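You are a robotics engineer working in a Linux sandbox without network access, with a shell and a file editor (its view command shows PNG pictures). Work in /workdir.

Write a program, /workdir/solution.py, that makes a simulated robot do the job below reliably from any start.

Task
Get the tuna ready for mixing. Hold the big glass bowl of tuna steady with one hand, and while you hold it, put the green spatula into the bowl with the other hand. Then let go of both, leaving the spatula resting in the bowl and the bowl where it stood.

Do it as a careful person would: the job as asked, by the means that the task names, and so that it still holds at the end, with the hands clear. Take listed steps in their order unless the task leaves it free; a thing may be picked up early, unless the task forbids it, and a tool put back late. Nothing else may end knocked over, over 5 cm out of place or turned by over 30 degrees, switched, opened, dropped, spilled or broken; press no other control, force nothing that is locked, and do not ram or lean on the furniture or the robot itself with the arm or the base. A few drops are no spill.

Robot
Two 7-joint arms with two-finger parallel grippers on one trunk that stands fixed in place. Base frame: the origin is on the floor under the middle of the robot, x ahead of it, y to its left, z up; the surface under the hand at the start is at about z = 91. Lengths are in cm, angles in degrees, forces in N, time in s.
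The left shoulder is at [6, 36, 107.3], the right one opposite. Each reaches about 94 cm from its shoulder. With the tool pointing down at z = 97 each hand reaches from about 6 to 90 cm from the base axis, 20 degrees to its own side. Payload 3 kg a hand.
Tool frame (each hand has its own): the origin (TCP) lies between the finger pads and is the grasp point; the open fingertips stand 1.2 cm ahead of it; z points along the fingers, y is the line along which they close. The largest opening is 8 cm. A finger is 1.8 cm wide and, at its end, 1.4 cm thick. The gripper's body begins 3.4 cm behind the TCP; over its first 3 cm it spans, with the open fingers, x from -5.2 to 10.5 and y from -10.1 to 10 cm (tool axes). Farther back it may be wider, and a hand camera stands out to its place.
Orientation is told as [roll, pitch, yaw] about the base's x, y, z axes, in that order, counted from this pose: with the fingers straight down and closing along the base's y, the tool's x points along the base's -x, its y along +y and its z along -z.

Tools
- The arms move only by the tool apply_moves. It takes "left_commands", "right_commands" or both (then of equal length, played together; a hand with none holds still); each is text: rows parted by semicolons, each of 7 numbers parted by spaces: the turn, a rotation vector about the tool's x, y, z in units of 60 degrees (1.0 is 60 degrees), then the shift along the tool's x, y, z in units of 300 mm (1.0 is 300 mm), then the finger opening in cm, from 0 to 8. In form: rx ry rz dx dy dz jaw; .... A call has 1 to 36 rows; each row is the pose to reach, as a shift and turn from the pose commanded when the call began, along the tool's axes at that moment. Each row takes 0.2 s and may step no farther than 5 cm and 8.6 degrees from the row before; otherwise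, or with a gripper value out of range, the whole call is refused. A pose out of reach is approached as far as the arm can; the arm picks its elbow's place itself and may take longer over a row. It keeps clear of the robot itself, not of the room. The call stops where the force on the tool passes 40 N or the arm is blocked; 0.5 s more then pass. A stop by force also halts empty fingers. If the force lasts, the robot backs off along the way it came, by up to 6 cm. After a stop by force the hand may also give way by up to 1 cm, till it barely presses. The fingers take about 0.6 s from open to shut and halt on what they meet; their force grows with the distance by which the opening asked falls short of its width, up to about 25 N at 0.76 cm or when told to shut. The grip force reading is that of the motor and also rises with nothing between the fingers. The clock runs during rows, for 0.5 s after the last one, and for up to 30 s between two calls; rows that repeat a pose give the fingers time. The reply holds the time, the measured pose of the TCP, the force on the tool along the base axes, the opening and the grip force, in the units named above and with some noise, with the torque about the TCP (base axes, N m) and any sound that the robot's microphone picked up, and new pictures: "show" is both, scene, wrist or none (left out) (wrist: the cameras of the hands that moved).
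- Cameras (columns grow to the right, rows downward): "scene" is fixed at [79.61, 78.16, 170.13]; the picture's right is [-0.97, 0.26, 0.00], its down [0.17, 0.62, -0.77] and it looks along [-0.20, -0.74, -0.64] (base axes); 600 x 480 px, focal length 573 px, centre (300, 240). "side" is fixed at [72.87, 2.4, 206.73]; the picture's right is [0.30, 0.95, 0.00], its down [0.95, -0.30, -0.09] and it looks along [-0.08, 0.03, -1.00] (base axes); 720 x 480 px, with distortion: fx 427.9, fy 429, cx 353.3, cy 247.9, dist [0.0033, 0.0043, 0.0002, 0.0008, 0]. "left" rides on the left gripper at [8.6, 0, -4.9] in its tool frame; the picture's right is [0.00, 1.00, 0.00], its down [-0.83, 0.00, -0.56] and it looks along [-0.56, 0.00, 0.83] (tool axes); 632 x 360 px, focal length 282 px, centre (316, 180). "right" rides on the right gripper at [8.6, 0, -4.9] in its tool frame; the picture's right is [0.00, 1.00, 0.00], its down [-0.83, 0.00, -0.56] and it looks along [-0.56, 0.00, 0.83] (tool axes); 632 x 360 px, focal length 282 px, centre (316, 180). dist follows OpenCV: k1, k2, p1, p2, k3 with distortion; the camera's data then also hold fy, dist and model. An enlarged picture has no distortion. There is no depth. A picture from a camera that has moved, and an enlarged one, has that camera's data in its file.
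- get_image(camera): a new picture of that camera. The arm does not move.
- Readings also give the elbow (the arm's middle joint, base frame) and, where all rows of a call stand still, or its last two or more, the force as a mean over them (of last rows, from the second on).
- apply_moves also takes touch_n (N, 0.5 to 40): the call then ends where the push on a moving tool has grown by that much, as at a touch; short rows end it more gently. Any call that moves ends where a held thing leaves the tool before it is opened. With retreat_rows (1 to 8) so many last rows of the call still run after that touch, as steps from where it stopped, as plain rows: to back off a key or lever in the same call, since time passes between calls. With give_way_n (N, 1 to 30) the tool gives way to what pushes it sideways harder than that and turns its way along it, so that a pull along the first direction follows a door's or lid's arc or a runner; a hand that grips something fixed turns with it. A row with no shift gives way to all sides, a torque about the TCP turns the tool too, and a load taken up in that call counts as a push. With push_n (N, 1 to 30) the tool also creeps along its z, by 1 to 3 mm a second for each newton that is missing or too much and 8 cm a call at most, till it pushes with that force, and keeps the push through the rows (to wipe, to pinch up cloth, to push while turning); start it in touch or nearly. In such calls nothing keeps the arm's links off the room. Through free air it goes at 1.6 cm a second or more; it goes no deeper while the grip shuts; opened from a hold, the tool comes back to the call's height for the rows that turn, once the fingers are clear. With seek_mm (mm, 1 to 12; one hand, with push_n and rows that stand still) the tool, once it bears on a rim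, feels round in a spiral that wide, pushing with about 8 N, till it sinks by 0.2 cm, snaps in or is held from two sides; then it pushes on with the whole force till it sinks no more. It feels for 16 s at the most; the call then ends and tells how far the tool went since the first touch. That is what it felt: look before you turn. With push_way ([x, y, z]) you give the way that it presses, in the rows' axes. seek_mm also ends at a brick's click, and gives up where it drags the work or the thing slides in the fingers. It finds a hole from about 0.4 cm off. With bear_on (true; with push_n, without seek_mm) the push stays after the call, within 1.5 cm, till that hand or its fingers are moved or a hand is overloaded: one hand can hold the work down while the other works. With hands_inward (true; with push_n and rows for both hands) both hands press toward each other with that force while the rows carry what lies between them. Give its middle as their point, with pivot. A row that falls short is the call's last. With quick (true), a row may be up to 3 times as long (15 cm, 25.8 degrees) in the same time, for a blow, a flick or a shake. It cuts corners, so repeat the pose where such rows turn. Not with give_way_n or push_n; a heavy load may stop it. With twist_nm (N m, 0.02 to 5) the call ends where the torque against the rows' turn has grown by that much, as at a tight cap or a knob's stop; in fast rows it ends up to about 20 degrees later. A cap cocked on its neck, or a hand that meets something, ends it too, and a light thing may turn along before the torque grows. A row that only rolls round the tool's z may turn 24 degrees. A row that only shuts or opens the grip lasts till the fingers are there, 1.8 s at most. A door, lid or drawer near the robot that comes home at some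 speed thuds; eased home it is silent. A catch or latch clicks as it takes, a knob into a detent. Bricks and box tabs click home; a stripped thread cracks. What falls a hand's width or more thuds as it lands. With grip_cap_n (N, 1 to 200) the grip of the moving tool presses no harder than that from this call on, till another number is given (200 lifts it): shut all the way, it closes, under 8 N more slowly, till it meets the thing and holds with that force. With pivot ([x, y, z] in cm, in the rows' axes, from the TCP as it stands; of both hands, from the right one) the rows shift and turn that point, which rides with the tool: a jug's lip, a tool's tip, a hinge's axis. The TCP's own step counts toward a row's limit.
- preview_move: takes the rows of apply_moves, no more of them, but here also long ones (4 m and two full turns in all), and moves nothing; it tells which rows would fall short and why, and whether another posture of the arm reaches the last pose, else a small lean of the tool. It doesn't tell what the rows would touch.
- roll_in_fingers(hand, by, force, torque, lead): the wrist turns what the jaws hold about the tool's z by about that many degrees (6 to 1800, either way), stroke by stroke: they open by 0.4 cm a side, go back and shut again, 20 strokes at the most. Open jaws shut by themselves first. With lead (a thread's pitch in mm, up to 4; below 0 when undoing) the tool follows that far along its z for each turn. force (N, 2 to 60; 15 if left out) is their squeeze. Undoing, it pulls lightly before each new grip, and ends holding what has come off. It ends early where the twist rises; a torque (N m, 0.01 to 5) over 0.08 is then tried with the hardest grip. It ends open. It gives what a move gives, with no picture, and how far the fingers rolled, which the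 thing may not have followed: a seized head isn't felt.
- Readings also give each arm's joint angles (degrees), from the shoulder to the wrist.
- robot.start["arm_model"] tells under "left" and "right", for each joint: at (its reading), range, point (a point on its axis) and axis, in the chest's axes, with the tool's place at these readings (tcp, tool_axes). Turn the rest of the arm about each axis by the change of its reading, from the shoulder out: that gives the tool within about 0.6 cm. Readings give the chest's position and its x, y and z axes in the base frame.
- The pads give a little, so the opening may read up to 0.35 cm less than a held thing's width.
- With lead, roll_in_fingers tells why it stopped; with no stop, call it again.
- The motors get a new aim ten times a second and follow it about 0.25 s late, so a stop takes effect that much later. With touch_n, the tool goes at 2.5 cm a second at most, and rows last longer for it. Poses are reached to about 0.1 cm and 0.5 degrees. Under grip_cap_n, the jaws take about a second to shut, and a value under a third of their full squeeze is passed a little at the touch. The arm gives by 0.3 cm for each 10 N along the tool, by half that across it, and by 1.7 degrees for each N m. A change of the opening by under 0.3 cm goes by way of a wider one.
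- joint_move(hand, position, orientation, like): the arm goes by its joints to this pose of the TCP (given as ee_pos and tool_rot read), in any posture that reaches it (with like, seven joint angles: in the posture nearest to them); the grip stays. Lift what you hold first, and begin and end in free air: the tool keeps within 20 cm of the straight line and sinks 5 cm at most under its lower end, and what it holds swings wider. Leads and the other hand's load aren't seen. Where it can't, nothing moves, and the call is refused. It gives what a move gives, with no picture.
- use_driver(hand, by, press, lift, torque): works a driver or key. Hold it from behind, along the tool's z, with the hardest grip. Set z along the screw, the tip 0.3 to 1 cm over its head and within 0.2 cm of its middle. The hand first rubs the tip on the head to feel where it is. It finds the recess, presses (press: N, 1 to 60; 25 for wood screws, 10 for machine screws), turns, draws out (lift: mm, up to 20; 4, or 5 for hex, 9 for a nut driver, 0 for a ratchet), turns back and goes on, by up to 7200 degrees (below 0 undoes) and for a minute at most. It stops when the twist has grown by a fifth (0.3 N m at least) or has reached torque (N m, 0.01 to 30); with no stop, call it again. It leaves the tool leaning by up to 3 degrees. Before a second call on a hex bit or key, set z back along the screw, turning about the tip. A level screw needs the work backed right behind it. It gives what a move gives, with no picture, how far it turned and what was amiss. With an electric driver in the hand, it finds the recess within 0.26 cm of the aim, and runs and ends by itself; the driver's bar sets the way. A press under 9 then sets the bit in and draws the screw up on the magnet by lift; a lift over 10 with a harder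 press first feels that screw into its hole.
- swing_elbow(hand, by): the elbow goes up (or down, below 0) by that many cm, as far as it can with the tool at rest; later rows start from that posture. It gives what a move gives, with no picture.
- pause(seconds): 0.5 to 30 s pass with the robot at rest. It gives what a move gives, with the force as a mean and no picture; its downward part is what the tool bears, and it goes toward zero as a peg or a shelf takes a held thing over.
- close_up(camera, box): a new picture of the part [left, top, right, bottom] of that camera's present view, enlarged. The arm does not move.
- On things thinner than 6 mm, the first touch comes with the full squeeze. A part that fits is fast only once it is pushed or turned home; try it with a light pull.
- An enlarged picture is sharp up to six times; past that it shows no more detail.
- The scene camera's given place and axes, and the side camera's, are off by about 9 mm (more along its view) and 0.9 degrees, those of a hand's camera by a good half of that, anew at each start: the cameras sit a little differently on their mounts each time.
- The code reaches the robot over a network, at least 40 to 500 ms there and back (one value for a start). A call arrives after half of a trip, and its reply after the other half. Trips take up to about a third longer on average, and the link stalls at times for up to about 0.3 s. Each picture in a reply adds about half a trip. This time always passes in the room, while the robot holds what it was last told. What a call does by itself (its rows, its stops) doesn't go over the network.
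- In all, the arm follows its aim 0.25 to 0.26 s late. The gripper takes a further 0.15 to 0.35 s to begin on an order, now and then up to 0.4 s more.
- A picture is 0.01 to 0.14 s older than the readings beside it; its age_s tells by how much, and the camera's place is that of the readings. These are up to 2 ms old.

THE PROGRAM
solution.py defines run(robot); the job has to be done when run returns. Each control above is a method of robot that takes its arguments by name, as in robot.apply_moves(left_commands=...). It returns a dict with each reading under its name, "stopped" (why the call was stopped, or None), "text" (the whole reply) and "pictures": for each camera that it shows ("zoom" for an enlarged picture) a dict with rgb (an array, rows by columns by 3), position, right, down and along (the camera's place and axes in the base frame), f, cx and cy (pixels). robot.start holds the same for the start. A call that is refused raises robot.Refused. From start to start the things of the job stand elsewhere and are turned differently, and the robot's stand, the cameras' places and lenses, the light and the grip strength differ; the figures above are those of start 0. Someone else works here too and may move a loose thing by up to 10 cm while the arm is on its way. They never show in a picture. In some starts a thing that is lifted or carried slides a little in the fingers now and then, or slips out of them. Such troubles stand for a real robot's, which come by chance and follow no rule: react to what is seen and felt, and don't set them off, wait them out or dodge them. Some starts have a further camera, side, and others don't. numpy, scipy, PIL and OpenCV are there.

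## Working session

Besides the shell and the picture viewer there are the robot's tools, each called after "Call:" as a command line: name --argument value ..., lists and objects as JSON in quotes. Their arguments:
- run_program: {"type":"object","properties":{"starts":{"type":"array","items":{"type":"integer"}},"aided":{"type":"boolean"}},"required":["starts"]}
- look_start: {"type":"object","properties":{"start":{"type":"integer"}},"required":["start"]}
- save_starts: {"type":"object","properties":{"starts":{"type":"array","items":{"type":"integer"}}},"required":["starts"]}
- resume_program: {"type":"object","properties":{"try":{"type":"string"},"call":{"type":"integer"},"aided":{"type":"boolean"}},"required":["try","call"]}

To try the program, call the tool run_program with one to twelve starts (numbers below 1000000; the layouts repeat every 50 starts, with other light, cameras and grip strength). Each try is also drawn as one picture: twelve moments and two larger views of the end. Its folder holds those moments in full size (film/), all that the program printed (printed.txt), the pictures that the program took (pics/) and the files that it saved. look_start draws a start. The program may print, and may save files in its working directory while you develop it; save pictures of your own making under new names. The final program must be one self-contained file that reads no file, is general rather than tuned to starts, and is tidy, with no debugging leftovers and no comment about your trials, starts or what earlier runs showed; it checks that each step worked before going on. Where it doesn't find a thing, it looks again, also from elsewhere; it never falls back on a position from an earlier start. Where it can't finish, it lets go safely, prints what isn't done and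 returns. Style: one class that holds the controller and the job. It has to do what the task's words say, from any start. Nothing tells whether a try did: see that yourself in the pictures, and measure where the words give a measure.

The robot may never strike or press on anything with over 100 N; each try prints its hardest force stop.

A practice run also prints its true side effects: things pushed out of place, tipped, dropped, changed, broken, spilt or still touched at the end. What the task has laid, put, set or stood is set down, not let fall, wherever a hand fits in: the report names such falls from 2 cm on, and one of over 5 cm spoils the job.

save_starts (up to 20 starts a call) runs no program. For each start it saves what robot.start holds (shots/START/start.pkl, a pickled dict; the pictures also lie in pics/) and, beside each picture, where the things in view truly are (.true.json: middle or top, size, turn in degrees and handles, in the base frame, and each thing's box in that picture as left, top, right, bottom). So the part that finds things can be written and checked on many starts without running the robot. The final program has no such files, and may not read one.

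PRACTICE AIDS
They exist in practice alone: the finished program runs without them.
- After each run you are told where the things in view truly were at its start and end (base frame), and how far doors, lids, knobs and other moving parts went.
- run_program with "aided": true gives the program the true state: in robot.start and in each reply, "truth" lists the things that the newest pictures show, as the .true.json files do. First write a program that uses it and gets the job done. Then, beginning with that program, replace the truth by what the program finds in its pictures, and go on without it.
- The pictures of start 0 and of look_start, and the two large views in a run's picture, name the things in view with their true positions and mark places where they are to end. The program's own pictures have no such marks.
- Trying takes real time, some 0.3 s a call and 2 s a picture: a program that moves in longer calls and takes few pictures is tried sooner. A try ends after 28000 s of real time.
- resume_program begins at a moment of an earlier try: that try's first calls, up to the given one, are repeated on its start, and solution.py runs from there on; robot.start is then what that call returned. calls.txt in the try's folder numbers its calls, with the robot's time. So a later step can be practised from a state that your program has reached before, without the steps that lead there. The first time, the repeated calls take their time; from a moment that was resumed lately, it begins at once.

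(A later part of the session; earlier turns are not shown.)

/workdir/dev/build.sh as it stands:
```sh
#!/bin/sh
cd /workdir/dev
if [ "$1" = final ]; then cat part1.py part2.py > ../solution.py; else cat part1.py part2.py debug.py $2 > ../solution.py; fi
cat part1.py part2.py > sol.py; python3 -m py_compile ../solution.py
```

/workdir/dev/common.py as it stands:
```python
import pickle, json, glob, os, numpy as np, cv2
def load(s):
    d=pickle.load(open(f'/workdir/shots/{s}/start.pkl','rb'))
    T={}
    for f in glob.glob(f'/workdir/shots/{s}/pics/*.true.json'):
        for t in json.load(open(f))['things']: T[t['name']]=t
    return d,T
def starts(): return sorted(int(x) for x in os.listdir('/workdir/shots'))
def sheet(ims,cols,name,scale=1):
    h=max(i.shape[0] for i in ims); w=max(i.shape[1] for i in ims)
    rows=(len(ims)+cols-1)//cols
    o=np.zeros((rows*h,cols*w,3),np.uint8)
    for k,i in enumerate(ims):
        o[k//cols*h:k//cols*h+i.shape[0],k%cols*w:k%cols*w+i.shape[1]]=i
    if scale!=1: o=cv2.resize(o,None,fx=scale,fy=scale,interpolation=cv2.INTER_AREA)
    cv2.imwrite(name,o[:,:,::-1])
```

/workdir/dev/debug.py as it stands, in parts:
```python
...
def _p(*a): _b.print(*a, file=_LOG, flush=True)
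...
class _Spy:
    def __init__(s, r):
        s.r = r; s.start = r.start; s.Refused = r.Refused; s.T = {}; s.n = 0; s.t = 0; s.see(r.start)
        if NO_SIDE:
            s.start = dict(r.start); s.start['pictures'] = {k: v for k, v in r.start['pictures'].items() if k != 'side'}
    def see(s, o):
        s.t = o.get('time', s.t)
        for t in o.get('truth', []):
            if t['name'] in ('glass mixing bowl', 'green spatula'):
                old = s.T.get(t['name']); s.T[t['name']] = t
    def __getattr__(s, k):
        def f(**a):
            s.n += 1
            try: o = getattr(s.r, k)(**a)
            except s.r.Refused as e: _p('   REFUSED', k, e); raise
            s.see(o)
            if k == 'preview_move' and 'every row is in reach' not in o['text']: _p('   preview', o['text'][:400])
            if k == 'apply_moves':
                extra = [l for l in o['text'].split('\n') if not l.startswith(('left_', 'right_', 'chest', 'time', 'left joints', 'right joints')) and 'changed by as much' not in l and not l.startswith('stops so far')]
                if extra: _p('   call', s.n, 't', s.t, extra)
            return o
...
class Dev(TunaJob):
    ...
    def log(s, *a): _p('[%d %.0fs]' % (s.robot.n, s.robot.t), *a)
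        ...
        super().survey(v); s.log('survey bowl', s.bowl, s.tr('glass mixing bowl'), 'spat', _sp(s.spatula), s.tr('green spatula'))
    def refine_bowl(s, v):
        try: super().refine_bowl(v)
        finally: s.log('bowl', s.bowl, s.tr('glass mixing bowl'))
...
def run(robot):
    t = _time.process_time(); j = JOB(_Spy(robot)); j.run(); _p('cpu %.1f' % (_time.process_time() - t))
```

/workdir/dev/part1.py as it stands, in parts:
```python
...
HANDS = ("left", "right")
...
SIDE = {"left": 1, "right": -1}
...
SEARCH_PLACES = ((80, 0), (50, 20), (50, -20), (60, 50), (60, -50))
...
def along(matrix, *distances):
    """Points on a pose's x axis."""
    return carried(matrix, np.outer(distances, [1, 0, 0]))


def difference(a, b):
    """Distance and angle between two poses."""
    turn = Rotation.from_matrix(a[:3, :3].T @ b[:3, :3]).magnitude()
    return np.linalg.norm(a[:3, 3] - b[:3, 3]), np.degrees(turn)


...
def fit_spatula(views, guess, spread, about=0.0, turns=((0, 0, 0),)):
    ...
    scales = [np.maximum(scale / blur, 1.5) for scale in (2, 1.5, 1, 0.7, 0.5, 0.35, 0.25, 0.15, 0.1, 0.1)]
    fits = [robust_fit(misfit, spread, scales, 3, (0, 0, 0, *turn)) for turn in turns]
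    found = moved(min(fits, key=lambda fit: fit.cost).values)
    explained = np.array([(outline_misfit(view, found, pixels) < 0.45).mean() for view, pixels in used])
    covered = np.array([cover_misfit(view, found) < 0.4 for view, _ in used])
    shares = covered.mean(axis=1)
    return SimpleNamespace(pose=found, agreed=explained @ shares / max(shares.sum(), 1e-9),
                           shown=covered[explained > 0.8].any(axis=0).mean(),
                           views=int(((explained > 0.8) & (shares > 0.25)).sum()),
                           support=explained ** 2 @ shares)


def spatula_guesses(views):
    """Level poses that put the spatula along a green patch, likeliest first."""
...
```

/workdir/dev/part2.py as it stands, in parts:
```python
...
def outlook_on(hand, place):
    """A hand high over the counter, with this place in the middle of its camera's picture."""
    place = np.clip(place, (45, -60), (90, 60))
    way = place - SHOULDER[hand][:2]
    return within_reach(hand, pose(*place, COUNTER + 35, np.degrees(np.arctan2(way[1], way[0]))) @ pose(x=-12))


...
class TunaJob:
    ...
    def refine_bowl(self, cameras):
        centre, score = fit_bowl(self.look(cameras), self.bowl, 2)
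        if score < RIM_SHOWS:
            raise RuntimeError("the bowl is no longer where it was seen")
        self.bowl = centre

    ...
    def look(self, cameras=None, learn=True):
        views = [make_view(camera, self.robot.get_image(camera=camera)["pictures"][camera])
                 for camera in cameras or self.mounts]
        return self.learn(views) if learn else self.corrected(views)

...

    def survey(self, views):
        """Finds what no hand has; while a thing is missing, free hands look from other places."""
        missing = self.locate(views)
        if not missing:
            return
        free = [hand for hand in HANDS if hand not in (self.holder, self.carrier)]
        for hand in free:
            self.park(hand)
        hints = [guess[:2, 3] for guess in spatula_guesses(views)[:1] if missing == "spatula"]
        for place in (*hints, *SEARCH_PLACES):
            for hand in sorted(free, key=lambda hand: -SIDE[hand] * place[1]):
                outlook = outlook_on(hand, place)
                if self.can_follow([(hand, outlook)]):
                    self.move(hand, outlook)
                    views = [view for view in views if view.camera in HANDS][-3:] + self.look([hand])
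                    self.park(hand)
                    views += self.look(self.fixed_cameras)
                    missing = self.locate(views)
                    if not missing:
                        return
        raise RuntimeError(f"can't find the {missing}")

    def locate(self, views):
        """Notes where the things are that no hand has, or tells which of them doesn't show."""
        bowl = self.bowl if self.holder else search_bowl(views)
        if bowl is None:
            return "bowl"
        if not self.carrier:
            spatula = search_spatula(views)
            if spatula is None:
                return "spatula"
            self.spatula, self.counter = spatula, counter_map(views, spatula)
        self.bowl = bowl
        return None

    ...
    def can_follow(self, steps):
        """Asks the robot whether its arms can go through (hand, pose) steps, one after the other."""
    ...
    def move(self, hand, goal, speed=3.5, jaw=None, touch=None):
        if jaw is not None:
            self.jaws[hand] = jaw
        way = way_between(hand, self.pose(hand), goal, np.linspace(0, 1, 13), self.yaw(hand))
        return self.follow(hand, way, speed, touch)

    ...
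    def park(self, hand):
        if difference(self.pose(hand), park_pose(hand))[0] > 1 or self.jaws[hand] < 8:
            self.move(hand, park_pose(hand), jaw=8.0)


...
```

```bash
cd /workdir; for s in 110 106 111 150 164; do echo == $s; grep -vE "\] bowl|   true" runs/026_start$s/log.txt | cut -c1-200; done
```

```text
== 110
[0 0s] survey bowl [76.44 -7.06] ([76.5, -7.0, 96.3], 75.0, 0) spat [35.15 -3.08 91.55 95.19  0.    0.  ] ([35.3, -3.2, 91.5], 96.0, 0)
[1 0s] option ('right', 20.3, (10, 0)) 0.2
[6 12s] spat [35.18 -3.16 91.55 95.42  0.    0.  ] ([35.3, -3.2, 91.5], 96.0, 0) agreed 1.00
[11 18s] spat [35.19 -3.2  91.55 95.39  0.    0.  ] ([35.3, -3.2, 91.5], 96.0, 0) agreed 1.00
[14 22s] spat [35.18 -3.18 91.55 95.35  0.    0.  ] ([35.3, -3.2, 91.5], 96.0, 0) agreed 1.00
[15 25s] jaws 0 right [ 35.71  -9.48  92.49  95.4  -10.1    0.2 ] w 1.99 33.0 F [0.1, -0.2, 0.4] M [-0.03, -0.01, 0.01] [34.6, -12.3, 6.6, 158.9, 20.2, 29.1, -71.6]
[17 26s] grip [ -6.31  -0.11   0.88   1.07 -10.54   0.16] spat [35.06 -3.22 93.5  94.34  0.54  0.03] ([35.2, -3.3, 93.4], 94.0, 1) agreed 1.00
[19 28s] grip [ -6.26  -0.1    0.9    1.07 -10.59   0.15] spat [ 35.23  -3.2  104.07  94.32   0.59  -0.06] ([35.3, -3.2, 104.0], 95.0, 1) agreed 1.00
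[21 34s] hold left [100   0   0] spat [ 76.37 -33.15 114.17  89.69  19.89  -0.23]
[35 51s] jaws 0 left [  74.32    4.7   101.01 -170.6    -0.2    14.1 ] w 0.51 19.5 F [-2.3, 1.5, -0.2] M [-0.17, -0.17, -0.24] [39.8, 38.8, -24.9, 76.3, 31.1, 63.8, -162.8]
INJECT drop_third
[39 51s] grip [ -6.31  -0.08   0.86   0.58 -10.8    0.47] spat [ 76.39 -33.13 114.2   90.05  19.99  -0.39] ([76.5, -33.2, 114.1], 90.0, 20) agreed 1.00
Looking again: the spatula has slipped out of the fingers
[48 64s] survey bowl [76.5  -7.12] ([76.5, -7.1, 96.3], 75.0, 0) spat [ 75.21 -25.12  98.68  92.09 -31.24 169.36] ([75.4, -25.2, 98.5], 93.0, 31)
[53 76s] option ('right', 20.3, (0, 0)) 5.0
[57 83s] spat [ 75.3  -25.16  98.65  92.52 -30.66 169.21] ([75.4, -25.2, 98.5], 93.0, 31) agreed 1.00
[63 88s] spat [ 75.26 -24.96  98.51  92.49 -30.67 171.74] ([75.4, -25.2, 98.5], 93.0, 31) agreed 1.00
[64 92s] met right [ 75.44 -30.89  96.7   92.5  -30.5    0.  ] w 6.0 0.1 F [0.9, 0.0, -0.5] M [-0.01, 0.03, -0.01] goal [ 75.52 -30.78  95.48  92.49 -30.67   0.  ]
Looking again: the right hand met something on its way
[71 99s] survey bowl [76.44 -7.13] ([76.6, -7.1, 96.3], 75.0, 0) spat [ 75.2  -25.08  98.62  92.28 -30.94  -5.76] ([75.4, -25.2, 98.5], 93.0, 31)
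[72 99s] option ('right', 23.6, (0, 0)) 11.6
[76 109s] spat [ 75.28 -25.13  98.64  92.51 -30.52  -7.58] ([75.4, -25.2, 98.5], 93.0, 31) agreed 1.00
[78 114s] met right [ 75.72 -33.79  98.64  92.5  -30.3    0.1 ] w 6.01 0.1 F [0.6, -1.5, 0.3] M [0.03, 0.04, 0.0] goal [ 75.66 -33.8   98.35  92.51 -30.52   0.  ]
Looking again: the right hand met something on its way
[85 121s] survey bowl [76.44 -7.13] ([76.6, -7.1, 96.3], 75.0, 0) spat [ 75.18 -25.07  98.63  92.22 -30.78  -7.33] ([75.4, -25.2, 98.5], 93.0, 31)
[86 121s] option ('right', 20.3, (10, 0)) 16.2
[90 131s] spat [ 75.26 -25.13  98.64  92.55 -30.7   -8.32] ([75.4, -25.2, 98.5], 93.0, 31) agreed 1.00
[96 136s] spat [ 75.22 -25.    98.48  92.55 -30.39  -7.2 ] ([75.4, -25.2, 98.5], 93.0, 31) agreed 1.00
[97 140s] met right [ 75.42 -30.9   96.94  92.3  -40.6    0.3 ] w 5.99 0.0 F [-0.8, -0.5, -0.2] M [-0.01, 0.02, -0.01] goal [ 75.48 -30.9   95.6   92.55 -40.39   0.  ]
Looking again: the right hand met something on its way
[104 148s] survey bowl [76.44 -7.13] ([76.6, -7.1, 96.3], 75.0, 0) spat [ 75.18 -25.08  98.62  92.3  -30.69  -4.95] ([75.4, -25.2, 98.5], 93.0, 31)
[105 148s] option ('right', 12, (5, 180)) 23.2
[109 157s] spat [ 75.18 -24.94  98.55  92.44 -31.55  -5.61] ([75.4, -25.2, 98.5], 93.0, 31) agreed 1.00
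[115 163s] spat [ 75.19 -24.86  98.57  92.37 -32.07  -6.49] ([75.4, -25.2, 98.5], 93.0, 31) agreed 1.00
[117 169s] jaws 0 right [ 75.14 -23.59  99.9  -87.9   37.     0.2 ] w 1.98 32.8 F [0.4, 0.6, 0.0] M [-0.01, 0.0, 0.0] [-43.0, 49.6, 60.7, 89.8, -5.5, 57.8, 96.0]
[122 170s] grip [   1.77   -0.05    0.47 -179.83    4.57   -0.88] spat [ 75.11 -24.81 100.53  91.79 -32.43  -0.91] ([75.3, -25.2, 100.5], 93.0, 31) agreed 1.00
[124 173s] grip [   1.81   -0.07    0.49 -179.81    4.86   -1.55] spat [ 75.19 -24.85 111.1   91.7  -32.15  -1.53] ([75.3, -25.2, 111.0], 93.0, 31) agreed 1.00
[124 173s] lay aside
[128 173s] grip [   1.87   -0.09    0.54 -179.99    4.6    -2.51] spat [ 75.19 -24.87 111.02  91.83 -32.41  -2.56] ([75.3, -25.2, 111.0], 93.0, 31) agreed 1.00
Looking again: the spatula had to be laid aside for another grip
[141 198s] survey bowl [76.44 -7.13] ([76.6, -7.1, 96.3], 75.0, 0) spat [ 52.11 -23.97  91.55 120.25   0.     0.  ] ([52.4, -24.1, 91.5], 120.0, 0)
[142 198s] option ('right', 20.3, (0, 0)) 3.0
[146 208s] spat [ 52.24 -23.96  91.55 120.1    0.     0.  ] ([52.4, -24.1, 91.5], 120.0, 0) agreed 1.00
[151 213s] spat [ 52.27 -24.03  91.55 120.22   0.     0.  ] ([52.4, -24.1, 91.5], 120.0, 0) agreed 1.00
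[154 218s] spat [ 52.27 -24.02  91.55 120.16   0.     0.  ] ([52.4, -24.1, 91.5], 120.0, 0) agreed 1.00
[155 222s] jaws 0 right [ 55.39 -29.59  92.29 120.1    0.1    0.3 ] w 2.0 33.5 F [-0.1, -0.6, -0.5] M [0.03, 0.0, -0.01] [-74.8, 81.5, 95.1, 130.2, -80.2, 88.7, -64.5]
[157 223s] grip [-6.42 -0.05  0.76  0.92  0.01  0.31] spat [ 52.19 -23.96  93.35 119.18   0.19  -0.01] ([52.3, -24.0, 93.3], 119.0, 1) agreed 1.00
[159 225s] grip [-6.39 -0.03  0.78  1.07  0.24  0.32] spat [ 52.21 -24.11 104.02 119.13  -0.04  -0.02] ([52.3, -24.2, 104.0], 119.0, 1) agreed 1.00
[161 229s] hold left [100   0   0] spat [ 76.31 -33.07 114.15  89.86  19.86  -0.21]
[175 247s] jaws 0 left [  74.45    4.74  101.04 -170.4     0.7    14.4 ] w 0.48 20.0 F [-1.9, -1.4, 0.1] M [-0.07, 0.13, -0.42] [42.1, 39.0, -27.9, 77.0, 33.1, 63.0, -163.9]
[179 247s] grip [-6.34 -0.11  0.73  0.63 -0.27  0.61] spat [ 76.21 -33.1  114.18  90.33  20.27  -0.34] ([76.4, -33.1, 114.1], 90.0, 21) agreed 0.99
[186 259s] grip [-6.39 -0.06  0.8   1.11 -0.69 -0.73] spat [ 76.67 -13.97 102.74  89.43  20.42   1.02] ([76.7, -14.0, 102.8], 90.0, 20) agreed 1.00
[187 261s] before jaws 0 {'force': 3, 'rows': 10} right [ 76.54 -19.7  104.37  91.2   19.4   -0.3 ] w 2.0 33.0 F [0.3, 0.6, -1.4] M [-0.03, -0.02, 0.02]
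[190 266s] before jaws 5.0 {} right [ 76.61 -19.64 103.41  91.2   19.4   -0.3 ] w 2.06 4.1 F [-0.4, 0.2, 0.4] M [0.0, 0.0, 0.04]
[204 286s] survey bowl [76.5  -7.06] ([76.6, -7.0, 96.3], 76.0, 0) spat [ 76.29 -14.24  99.94  91.47  26.16  -2.9 ] ([76.5, -14.2, 99.9], 91.0, 26)
Done: the spatula rests in the bowl and both hands are clear.
cpu 54.5
== 106
INJECT noside
[0 0s] survey bowl [80.81 -4.  ] ([80.3, -4.8, 96.3], -76.0, 0) spat [ 37.43   2.73  91.55 -77.62   0.     0.  ] ([37.1, 2.1, 91.5], -78.0, 0)
[1 0s] option ('left', 20.3, (10, 0)) 1.4
[5 10s] spat [ 37.04   2.27  91.55 -77.71   0.     0.  ] ([37.1, 2.1, 91.5], -78.0, 0) agreed 1.00
[9 15s] spat [ 37.09   2.18  91.55 -77.85   0.     0.  ] ([37.1, 2.1, 91.5], -78.0, 0) agreed 1.00
[12 19s] spat [ 37.11   2.13  91.55 -77.8    0.     0.  ] ([37.1, 2.1, 91.5], -78.0, 0) agreed 1.00
[13 22s] jaws 0 left [ 35.69   8.28  92.38 -77.8   -9.9    0.2 ] w 2.01 40.9 F [1.0, 0.3, 0.2] M [0.01, -0.01, 0.01] [38.6, -11.5, 4.7, 159.4, 15.4, 24.5, -48.2]
[15 23s] grip [ -6.26   0.01   0.83  -0.63 -10.28   0.24] spat [ 37.11   2.29  93.56 -77.18   0.38  -0.03] ([37.1, 2.2, 93.5], -77.0, 0) agreed 1.00
[17 25s] grip [ -6.28  -0.     0.8   -0.63 -10.09   0.26] spat [ 37.2    2.17 103.99 -77.13  -0.01  -0.35] ([37.2, 2.1, 103.9], -77.0, 1) agreed 1.00
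[19 29s] hold right [-100    0    0] spat [ 60.31  13.2  113.37 -40.14  15.99   0.22]
[30 45s] jaws 0 right [ 78.05 -16.46 100.91  -9.3    0.2   14.3 ] w 0.47 20.6 F [-3.0, -1.8, 0.0] M [0.13, -0.13, 0.35] [11.8, 36.6, 0.7, 76.3, 14.6, 62.8, 15.5]
INJECT drop_third
[33 45s] grip [ -6.28   0.04   0.8   -0.4  -10.36  -0.  ] spat [ 60.23  13.16 113.37 -40.32  16.15   0.43] ([60.3, 13.1, 113.3], -40.0, 16) agreed 1.00
Looking again: the spatula has slipped out of the fingers
[43 61s] survey bowl [80.25 -4.63] ([80.4, -4.7, 96.3], -77.0, 0) spat [ 66.74   7.11  98.03 -43.58 -27.82 123.32] ([66.7, 7.6, 98.4], -42.0, 30)
[48 73s] option ('right', 20.3, (10, 0)) 4.4
[51 82s] spat [ 66.74   7.11  98.03 -43.58 -27.82 123.32] ([66.6, 7.5, 98.4], -42.0, 30) agreed 0.82
Looking again: the spatula is no longer where it was seen
[55 88s] survey bowl [80.31 -4.44] ([80.4, -4.7, 96.3], -77.0, 0) spat [ 66.73   7.4   98.44 -42.23 -30.71   1.57] ([66.6, 7.5, 98.4], -42.0, 30)
[56 88s] option ('right', 20.3, (10, 0)) 4.4
[59 98s] spat [ 66.63   7.59  98.43 -42.55 -30.39   0.87] ([66.6, 7.5, 98.4], -42.0, 30) agreed 1.00
[64 103s] spat [ 66.73   7.51  98.4  -42.84 -30.41   2.35] ([66.6, 7.5, 98.4], -42.0, 30) agreed 1.00
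[66 109s] jaws 0 right [ 62.48  11.52  95.61 -43.   -40.5    0.2 ] w 1.97 41.2 F [0.4, 0.9, -0.8] M [0.0, 0.01, 0.01] [38.1, 43.9, 15.8, 75.6, -54.2, 74.1, 114.7]
[70 110s] grip [-6.4   0.    0.56  0.38 -9.64 -0.17] spat [ 66.6    7.47 100.38 -43.46 -30.76   0.55] ([66.6, 7.5, 100.4], -43.0, 31) agreed 1.00
[72 113s] grip [ -6.41  -0.11   0.63   0.03 -10.03  -0.08] spat [ 66.94   7.45 110.81 -42.97 -30.37   0.27] ([66.8, 7.4, 111.0], -43.0, 31) agreed 1.00
[74 118s] hold left [110   0   0] spat [ 67.4  -26.76 114.19  60.07  20.23  -0.03]
[85 136s] jaws 0 left [  76.35    6.63  100.96 -159.5    -0.1    14.4 ] w 0.44 20.3 F [2.5, -2.7, 0.4] M [-0.08, -0.01, 0.25] [29.2, 37.8, -12.1, 75.9, 21.5, 59.1, -149.2]
[88 136s] grip [ -6.52   0.06   0.42  -0.12 -10.52  -0.29] spat [ 67.58 -26.65 114.28  60.16  20.72   0.25] ([67.5, -26.8, 114.3], 60.0, 21) agreed 1.00
[94 147s] grip [ -6.51   0.05   0.36  -0.08 -10.66  -1.19] spat [ 77.03 -10.47 102.81  60.    20.06   1.17] ([77.0, -10.6, 102.8], 60.0, 20) agreed 1.00
[95 150s] before jaws 0 {'force': 3, 'rows': 10} right [ 73.98 -15.61 103.88  60.     9.1   -1.2 ] w 1.97 41.0 F [0.6, 0.3, -0.4] M [-0.06, 0.06, -0.01]
[98 154s] before jaws 5.0 {} right [ 73.98 -15.44 103.13  60.     9.6   -0.9 ] w 2.07 4.8 F [0.2, -0.1, -0.6] M [-0.02, 0.01, -0.01]
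[111 175s] survey bowl [80.25 -4.38] ([80.3, -4.6, 96.3], -77.0, 0) spat [ 76.73 -10.69  99.73  60.49  26.05  -0.83] ([76.7, -10.6, 99.7], 60.0, 27)
Done: the spatula rests in the bowl and both hands are clear.
cpu 20.2
== 111
INJECT noside
[0 0s] survey bowl [83.25  1.81] ([82.7, 2.2, 96.3], 25.0, 0) spat [ 38.54  23.79  91.55 -58.05   0.     0.  ] ([37.9, 24.1, 91.5], -58.0, 0)
[1 0s] option ('right', 20.3, (5, 180)) 9.3
[5 10s] spat [ 38.29  24.12  91.55 -58.15   0.     0.  ] ([37.9, 24.1, 91.5], -58.0, 0) agreed 1.00
[9 15s] spat [ 38.19  24.16  91.55 -57.95   0.     0.  ] ([37.9, 24.1, 91.5], -58.0, 0) agreed 1.00
[12 19s] spat [ 38.19  24.17  91.55 -57.91   0.     0.  ] ([37.9, 24.1, 91.5], -58.0, 0) agreed 1.00
[13 22s] jaws 0 right [ 34.78  29.52  92.47 121.7    5.     0.2 ] w 1.98 30.8 F [0.5, -0.9, 0.7] M [0.0, 0.03, 0.02] [48.7, 43.0, 25.1, 79.9, -23.0, 65.1, -42.9]
Looking again: the spatula has slipped out of the fingers
[22 35s] survey bowl [82.88  2.31] ([82.7, 2.2, 96.3], 25.0, 0) spat [ 38.09  24.41  91.55 -59.69   0.     0.  ] ([38.0, 24.3, 91.5], -59.0, 0)
[23 35s] option ('right', 20.3, (5, 180)) 11.2
[27 45s] spat [ 38.19  24.44  91.55 -59.68   0.     0.  ] ([38.0, 24.3, 91.5], -59.0, 0) agreed 1.00
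[31 50s] spat [ 38.11  24.43  91.55 -59.6    0.     0.  ] ([38.0, 24.3, 91.5], -59.0, 0) agreed 1.00
[34 53s] spat [ 38.13  24.41  91.55 -59.48   0.     0.  ] ([38.0, 24.3, 91.5], -59.0, 0) agreed 1.00
[35 56s] jaws 0 right [ 34.88  29.99  92.4  120.4    5.2    0.  ] w 2.0 31.2 F [0.9, -0.1, -0.6] M [-0.01, 0.0, 0.03] [48.3, 44.4, 26.4, 78.2, -24.5, 66.1, -40.9]
[37 57s] grip [  -6.41   -0.11    0.87 -179.18    4.37   -0.  ] spat [ 38.15  24.47  93.62 -60.42  -0.73   0.01] ([38.0, 24.3, 93.5], -61.0, 1) agreed 1.00
[39 60s] grip [  -6.38   -0.14    0.89 -179.01    4.35    0.  ] spat [ 38.25  24.63 104.   -60.59  -0.85   0.02] ([38.1, 24.4, 103.9], -61.0, 1) agreed 1.00
[41 65s] hold left [110   0   0] spat [ 59.14 -11.6  112.52  30.11  12.25   0.09]
[52 81s] jaws 0 left [  78.84   13.51  100.97 -160.6     0.2    14.2 ] w 0.5 18.7 F [-2.4, -0.1, 0.0] M [-0.04, -0.33, -0.27] [23.5, 38.7, -12.4, 74.1, 22.2, 61.4, -155.9]
[55 81s] grip [  -6.51   -0.03    0.81 -179.05    5.74   -0.07] spat [ 59.26 -11.63 112.43  30.15  13.64   0.  ] ([59.3, -11.7, 112.4], 30.0, 14) agreed 1.00
[61 92s] grip [  -6.64    0.01    0.86 -179.25    6.05    0.09] spat [ 75.18  -2.08 103.87  30.6   12.35   0.44] ([75.1, -2.2, 103.9], 31.0, 12) agreed 1.00
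[62 94s] before jaws 0 {'force': 3, 'rows': 10} right [  69.8    -5.2   105.19 -149.3   -10.1     0.  ] w 2.0 31.1 F [0.9, 0.3, -0.8] M [-0.02, 0.03, -0.02]
[65 99s] before jaws 5.0 {} right [  69.96   -5.23  103.93 -149.4   -10.1     0.  ] w 2.11 3.0 F [0.3, 0.4, 1.2] M [-0.01, -0.02, 0.01]
[79 122s] survey bowl [82.94  2.25] ([82.7, 2.2, 96.3], 26.0, 0) spat [ 74.99  -1.39 100.01  22.03  16.05 -12.06] ([76.0, -1.4, 100.1], 32.0, 27)
Done: the spatula rests in the bowl and both hands are clear.
cpu 11.3
== 150
INJECT noside
[0 0s] survey bowl [85.31 -8.06] ([85.8, -8.1, 96.3], -58.0, 0) spat [50.34 21.43 91.55 62.27  0.    0.  ] ([50.7, 21.4, 91.5], 63.0, 0)
[1 0s] option ('right', 20.3, (10, 0)) 3.0
[5 10s] spat [50.38 21.25 91.55 62.57  0.    0.  ] ([50.7, 21.4, 91.5], 63.0, 0) agreed 1.00
[9 15s] spat [50.39 21.28 91.55 62.59  0.    0.  ] ([50.7, 21.4, 91.5], 63.0, 0) agreed 1.00
[12 20s] spat [50.39 21.24 91.55 62.66  0.    0.  ] ([50.7, 21.4, 91.5], 63.0, 0) agreed 1.00
[13 22s] jaws 0 right [ 47.58  15.58  92.36  62.7  -10.1   -0.1 ] w 1.99 32.1 F [-0.4, 0.5, 0.8] M [-0.01, 0.01, -0.01] [29.3, 27.2, 22.9, 109.3, -13.5, 36.2, -3.4]
[15 23s] grip [ -6.41  -0.16   0.94   0.26 -10.75  -0.08] spat [50.41 21.28 93.39 62.43  0.75 -0.02] ([50.6, 21.4, 93.5], 63.0, 1) agreed 1.00
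   call 16 t 25.9 ['stopped in row 8 (right hand): the held thing left the tool; the commanded pose is now the measured one']
Looking again: the spatula has slipped out of the fingers
[23 37s] survey bowl [85.75 -8.31] ([85.8, -8.1, 96.3], -58.0, 0) spat [50.61 21.22 91.55 64.3   0.    0.  ] ([50.7, 21.1, 91.5], 64.0, 0)
[24 37s] option ('right', 20.3, (20, 0)) 7.8
[27 46s] spat [50.62 20.95 91.55 63.75  0.    0.  ] ([50.7, 21.1, 91.5], 64.0, 0) agreed 1.00
[31 51s] spat [50.6  20.97 91.55 63.77  0.    0.  ] ([50.7, 21.1, 91.5], 64.0, 0) agreed 1.00
[34 56s] spat [50.72 21.05 91.55 63.65  0.    0.  ] ([50.7, 21.1, 91.5], 64.0, 0) agreed 1.00
[35 59s] jaws 0 right [ 47.74  15.24  92.47  64.1  -19.8    0.1 ] w 1.99 32.3 F [-0.1, -0.2, 0.4] M [0.0, -0.01, 0.01] [27.6, 25.0, 22.9, 116.7, -10.2, 21.4, -8.2]
[37 60s] grip [ -6.39  -0.04   0.88   0.62 -20.56   0.26] spat [50.59 20.78 93.52 63.29  0.86 -0.26] ([50.7, 20.9, 93.5], 64.0, 1) agreed 1.00
[39 63s] grip [ -6.53  -0.02   0.87  -0.09 -23.59   0.33] spat [ 50.53  21.18 103.62  64.03   3.59  -0.12] ([50.5, 21.2, 103.3], 64.0, 5) agreed 1.00
[42 70s] hold left [140   0   0] spat [ 72.86 -30.83 114.03  60.34  20.09  -0.11]
[53 87s] jaws 0 left [  76.67   -0.36  100.94 -129.4    -0.1    14.4 ] w 0.54 18.6 F [2.2, 2.4, -0.1] M [-0.05, -0.06, 0.29] [28.6, 41.8, -2.9, 69.9, 6.3, 54.5, -105.8]
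[56 87s] grip [ -6.53  -0.06   0.97  -0.56 -25.62   0.69] spat [ 72.72 -30.93 113.71  60.67  22.12  -0.31] ([72.8, -30.9, 113.7], 61.0, 22) agreed 1.00
[62 99s] grip [ -6.62  -0.     1.08  -0.38 -30.13  -0.79] spat [ 82.3  -14.15 102.1   60.43  24.72   1.37] ([82.3, -14.1, 102.1], 61.0, 25) agreed 1.00
[63 102s] before jaws 0 {'force': 3, 'rows': 10} right [ 79.58 -19.   104.69  59.6  -10.2   -0.7 ] w 1.95 32.0 F [0.0, 0.2, -0.8] M [-0.05, 0.03, -0.06]
[66 107s] before jaws 5.0 {} right [ 79.58 -18.99 103.79  59.6  -10.1   -0.7 ] w 2.05 3.6 F [0.0, 0.2, -0.4] M [0.0, 0.0, 0.02]
[84 140s] survey bowl [85.69 -8.25] ([85.8, -8.1, 96.3], -59.0, 0) spat [ 82.06 -14.1   99.76  60.97  26.76   3.67] ([82.2, -14.1, 99.7], 61.0, 27)
Done: the spatula rests in the bowl and both hands are clear.
cpu 13.1
== 164
INJECT noside
[0 0s] survey bowl [85.81 -6.  ] ([85.5, -5.9, 96.3], 31.0, 0) spat [  59.91   34.94   91.55 -165.02    0.      0.  ] ([59.2, 35.3, 91.5], -164.0, 0)
[1 0s] option ('left', 20.3, (20, 0)) 4.3
[6 13s] spat [  59.39   35.29   91.55 -164.61    0.      0.  ] ([59.2, 35.3, 91.5], -164.0, 0) agreed 0.98
[10 18s] spat [  59.2    35.17   91.55 -164.39    0.      0.  ] ([59.2, 35.3, 91.5], -164.0, 0) agreed 1.00
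[13 22s] spat [  59.22   35.32   91.55 -164.93    0.      0.  ] ([59.2, 35.3, 91.5], -164.0, 0) agreed 1.00
[14 25s] jaws 0 left [  65.28   36.82   92.49 -164.3   -19.9    -0.4 ] w 2.0 32.7 F [0.4, -0.2, 0.5] M [0.0, -0.04, 0.02] [7.3, 28.6, -10.8, 98.6, 9.4, 73.2, -171.8]
[16 26s] grip [ -6.36  -0.05   1.11   1.21 -20.65  -0.2 ] spat [  59.15   35.21   93.18 -165.52    0.84   -0.3 ] ([59.2, 35.3, 93.4], -165.0, 1) agreed 1.00
[18 28s] grip [ -6.4   -0.08   1.13   1.12 -20.67  -0.07] spat [  59.12   35.28  103.78 -165.97    0.57   -0.13] ([59.2, 35.4, 104.0], -166.0, 0) agreed 1.00
   call 20 t 31.9 ['heard: thud', 'stopped in row 12 (left hand): the held thing left the tool; the commanded pose is now the measured one']
Looking again: the spatula has slipped out of the fingers
[27 40s] survey bowl [85.56 -6.  ] ([85.5, -5.9, 96.3], 31.0, 0) spat [  61.76   29.61   91.55 -137.8     0.      0.  ] ([62.0, 29.7, 91.5], -137.0, 0)
[28 40s] option ('left', 20.3, (10, 0)) 4.7
[31 47s] spat [  61.91   29.69   91.55 -137.49    0.      0.  ] ([62.0, 29.7, 91.5], -137.0, 0) agreed 1.00
[35 52s] spat [  62.02   29.66   91.55 -137.45    0.      0.  ] ([62.0, 29.7, 91.5], -137.0, 0) agreed 0.99
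[38 56s] spat [  62.04   29.67   91.55 -137.33    0.      0.  ] ([62.0, 29.7, 91.5], -137.0, 0) agreed 1.00
[39 59s] jaws 0 left [  66.72   33.9    92.47 -137.5    -9.8    -0.1 ] w 1.99 32.8 F [0.3, -0.2, 0.5] M [0.02, -0.05, -0.01] [8.4, 23.8, -8.8, 107.3, 12.1, 57.0, -144.6]
[41 60s] grip [ -6.33  -0.02   1.03   0.13 -10.3   -0.05] spat [  62.01   29.61   93.45 -137.62    0.2     0.05] ([62.0, 29.7, 93.6], -138.0, 0) agreed 1.00
[43 62s] grip [ -6.37   0.01   1.     0.08 -10.48  -0.  ] spat [  62.09   29.58  103.69 -137.5     0.58   -0.1 ] ([62.1, 29.7, 103.9], -138.0, 0) agreed 1.00
[45 68s] hold right [-110  180    0] spat [ 61.39   7.9  111.38 -30.44   7.78   0.19]
[56 84s] jaws 0 right [ 81.56 -17.18 100.97 159.4   -0.3  -14.3 ] w 0.45 20.1 F [2.9, -1.9, 1.0] M [0.11, -0.01, -0.37] [23.1, 44.1, -18.4, 66.0, 27.5, 66.4, -159.0]
[59 84s] grip [ -6.39   0.07   1.08  -0.22 -11.91  -0.08] spat [ 61.38   7.93 111.16 -29.72   9.31   0.32] ([61.3, 8.0, 111.3], -30.0, 10) agreed 1.00
[65 96s] grip [ -6.46  -0.     1.1   -0.65 -11.96  -0.4 ] spat [ 79.97  -2.39 103.89 -29.48   8.06   0.39] ([79.8, -2.4, 104.0], -30.0, 8) agreed 1.00
[66 99s] before jaws 0 {'force': 3, 'rows': 10} left [ 74.49   0.6  104.61 -30.6   -4.1   -0.7 ] w 1.98 33.1 F [-0.3, -0.5, -0.3] M [0.03, 0.03, -0.01]
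[69 103s] before jaws 5.0 {} left [ 74.53   0.58 103.76 -30.6   -4.1   -0.7 ] w 2.08 3.1 F [0.7, -0.5, 0.5] M [0.01, -0.01, -0.01]
[82 124s] survey bowl [85.56 -5.87] ([85.5, -5.9, 96.3], 31.0, 0) spat [ 79.04  -1.93  99.4  -32.26  18.45  -8.66] ([79.3, -2.3, 100.0], -30.0, 25)
Done: the spatula rests in the bowl and both hands are clear.
cpu 10.9
```

```bash
cd /workdir/dev; python3 - <<'E'
s=open('part1.py').read()
s=s.replace("(shares > 0.25)","(shares > 0.5)")
open('part1.py','w').write(s)
s=open('part2.py').read()
a=s.index("    def survey(self, views):"); b=s.index("    def locate(self, views):")
s=s[:a]+'''    def survey(self, views):
        """Finds what no hand has; while a thing is missing, free hands look from other places."""
        free = [hand for hand in HANDS if hand not in (self.holder, self.carrier)]
        visited = []
        while missing := self.locate(views):
            glimpses = spatula_guesses(views)[:1] if missing == "spatula" else []
            places = [point[:2] for guess in glimpses for point in along(guess, 0, 12)]
            outlooks = [(hand, outlook_on(hand, place)) for place in (*places, *SEARCH_PLACES)
                        for hand in sorted(free, key=lambda hand: -SIDE[hand] * place[1])]
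            for hand in free:
                self.park(hand)
            for hand, outlook in outlooks:
                if (all(difference(outlook, earlier)[0] > 8 for earlier in visited)
                        and self.can_follow([(hand, outlook)])):
                    break
            else:
                raise RuntimeError(f"can't find the {missing}")
            visited.append(outlook)
            self.move(hand, outlook)
            views = [view for view in views if view.camera in HANDS][-4:] + self.look([hand])
            self.park(hand)
            views += self.look(self.fixed_cameras)

'''+s[b:]
open('part2.py','w').write(s)
s=open('debug.py').read()
s=s.replace("            s.see(o)\n","            s.see(o)\n            for h in HANDS:\n                e = o.get(h + '_elbow')\n                if e is not None and e[2] < s.low[2]: s.low = e\n")
s=s.replace("s.n = 0; s.t = 0;","s.n = 0; s.t = 0; s.low = (0, 0, 999);")
s=s.replace("_p('cpu %.1f' % (_time.process_time() - t))","_p('cpu %.1f' % (_time.process_time() - t), 'lowest elbow', j.robot.low)")
s=s.replace("    def refine_bowl(s, v):","    def locate(s, v):\n        m = super().locate(v)\n        if m: s.log('missing', m, [x.camera for x in v])\n        return m\n    def refine_bowl(s, v):")
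open('debug.py','w').write(s)
E
./build.sh dev; cat t_per.py | head -30
```

```text
from common import *
import sys,time
from part1 import *
np.set_printoptions(precision=2,suppress=True,linewidth=200)
def views_of(d,skip=()):
    V=[make_view(n,p) for n,p in d['pictures'].items() if n not in skip]
    P=[counter_pattern(v) for v in V]
    M=[(V[i],V[j],match_patterns(P[i],P[j])) for i,j in itertools.combinations(range(len(V)),2)]
    m=fit_mounts({v.camera:np.zeros(6) for v in V},[x for x in M if len(x[2])])
    for v in V: v.pose=v.given@pose(*m[v.camera])
    return V
if __name__=='__main__':
  for skip in ((),('side',)):
    EB=[];ES=[];SC=[];TT=[]
    for s in starts():
        d,T=load(s); t=time.time(); V=views_of(d,skip)
        C=np.array(T['glass mixing bowl']['centre'][:2]); sp=T['green spatula']
        c=search_bowl(V); f=search_spatula(V); TT.append(time.time()-t)
        sc=fit_bowl(V,C,1)[1]; false=max(fit_bowl(V,C+o,2.5)[1] for o in ([7,0],[0,7],[-7,0],[0,-7]))
        SC.append((sc,false))
        eb=np.linalg.norm(c-C) if c is not None else 99
        es=(np.linalg.norm(f[:3,3]-sp['centre']),abs(wrapped(angles(f)[0]-sp['yaw']))) if f is not None else (99,99)
        EB.append(eb);ES.append(es)
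        if eb>.8 or es[0]>.9 or es[1]>2: print(s,skip,'bowl %.2f score %.2f false %.2f'%(eb,sc,false),'spat',np.array(es))
    print('bowl',np.percentile(EB,[50,90,100]),'spat',np.percentile(ES,[50,90,100],axis=0).T,'score',np.percentile(SC,[0,10,50,100],axis=0).T,'time',np.percentile(TT,[50,100]))
```

```bash
cd /workdir/dev; ls -la; wc -l part1.py part2.py debug.py; cat build.sh; cat mk.py
```

```text
total 1284
drwxr-xr-x 4 agent agent   4096 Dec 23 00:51 .
drwxr-xr-x 9 agent agent   4096 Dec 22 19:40 ..
-rw-r--r-- 1 agent agent   2693 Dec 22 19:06 base.py
-rwxr-xr-x 1 agent agent    221 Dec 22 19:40 build.sh
drwxr-xr-x 2 agent agent   4096 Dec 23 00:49 cases
-rw-r--r-- 1 agent agent   1355 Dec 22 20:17 collect.py
-rw-r--r-- 1 agent agent   1855 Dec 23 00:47 collect2.py
-rw-r--r-- 1 agent agent    747 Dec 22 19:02 common.py
-rw-r--r-- 1 agent agent   3955 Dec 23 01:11 debug.py
-rw-r--r-- 1 agent agent   2168 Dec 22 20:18 fit_shape.py
-rw-r--r-- 1 agent agent   1088 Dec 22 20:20 fit_shape2.py
-rw-r--r-- 1 agent agent   3533 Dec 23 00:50 fit_shape3.py
-rw-r--r-- 1 agent agent   2313 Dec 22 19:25 geo.py
-rw-r--r-- 1 agent agent    281 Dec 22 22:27 mk.py
drwxr-xr-x 2 agent agent   4096 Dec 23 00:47 old
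-rw-r--r-- 1 agent agent  22092 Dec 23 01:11 part1.py
-rw-r--r-- 1 agent agent  37819 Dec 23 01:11 part2.py
-rw-r--r-- 1 agent agent 214039 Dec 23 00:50 shape3.pkl
-rw-r--r-- 1 agent agent 810401 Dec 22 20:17 shape_data.pkl
-rw-r--r-- 1 agent agent  59911 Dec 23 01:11 sol.py
-rw-r--r-- 1 agent agent    978 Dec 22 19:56 t_bare.py
-rw-r--r-- 1 agent agent   1039 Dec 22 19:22 t_cal.py
-rw-r--r-- 1 agent agent   1784 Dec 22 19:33 t_col.py
-rw-r--r-- 1 agent agent    901 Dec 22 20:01 t_dbg.py
-rw-r--r-- 1 agent agent   2589 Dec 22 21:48 t_fit.py
-rw-r--r-- 1 agent agent   1387 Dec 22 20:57 t_fit2.py
-rw-r--r-- 1 agent agent    676 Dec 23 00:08 t_fit4.py
-rw-r--r-- 1 agent agent   1861 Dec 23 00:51 t_fit5.py
-rw-r--r-- 1 agent agent    485 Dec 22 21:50 t_gap.py
-rw-r--r-- 1 agent agent   1716 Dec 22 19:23 t_hand.py
-rw-r--r-- 1 agent agent    644 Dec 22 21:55 t_one.py
-rw-r--r-- 1 agent agent   1448 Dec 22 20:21 t_per.py
-rw-r--r-- 1 agent agent   1511 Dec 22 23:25 t_picks.py
-rw-r--r-- 1 agent agent   2127 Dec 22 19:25 t_plan.py
-rw-r--r-- 1 agent agent    852 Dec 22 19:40 t_plan2.py
-rw-r--r-- 1 agent agent   1075 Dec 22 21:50 t_plan3.py
-rw-r--r-- 1 agent agent   1325 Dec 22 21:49 t_roll.py
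-rw-r--r-- 1 agent agent   1367 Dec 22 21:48 t_show.py
-rw-r--r-- 1 agent agent   1330 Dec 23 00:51 t_show2.py
-rw-r--r-- 1 agent agent    440 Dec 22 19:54 t_tab.py
-rw-r--r-- 1 agent agent   4008 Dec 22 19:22 vis.py
-rw-r--r-- 1 agent agent   1278 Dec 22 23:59 x_grip.py
-rw-r--r-- 1 agent agent    885 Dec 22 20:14 x_shape.py
-rw-r--r-- 1 agent agent   2149 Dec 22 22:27 x_test.py
  466 part1.py
  794 part2.py
   74 debug.py
 1334 total
#!/bin/sh
cd /workdir/dev
if [ "$1" = final ]; then cat part1.py part2.py > ../solution.py; else cat part1.py part2.py debug.py $2 > ../solution.py; fi
cat part1.py part2.py > sol.py; python3 -m py_compile ../solution.py
import sys,subprocess
from common import *
L={s:load(s)[1]['glass mixing bowl']['centre'][:2] for s in range(20)}
open('/tmp/x.py','w').write(open('x_test.py').read().replace('PLAN_HERE',sys.argv[1]).replace('LAYOUT_HERE',repr(L)))
subprocess.run(['./build.sh','dev','/tmp/x.py'])
```

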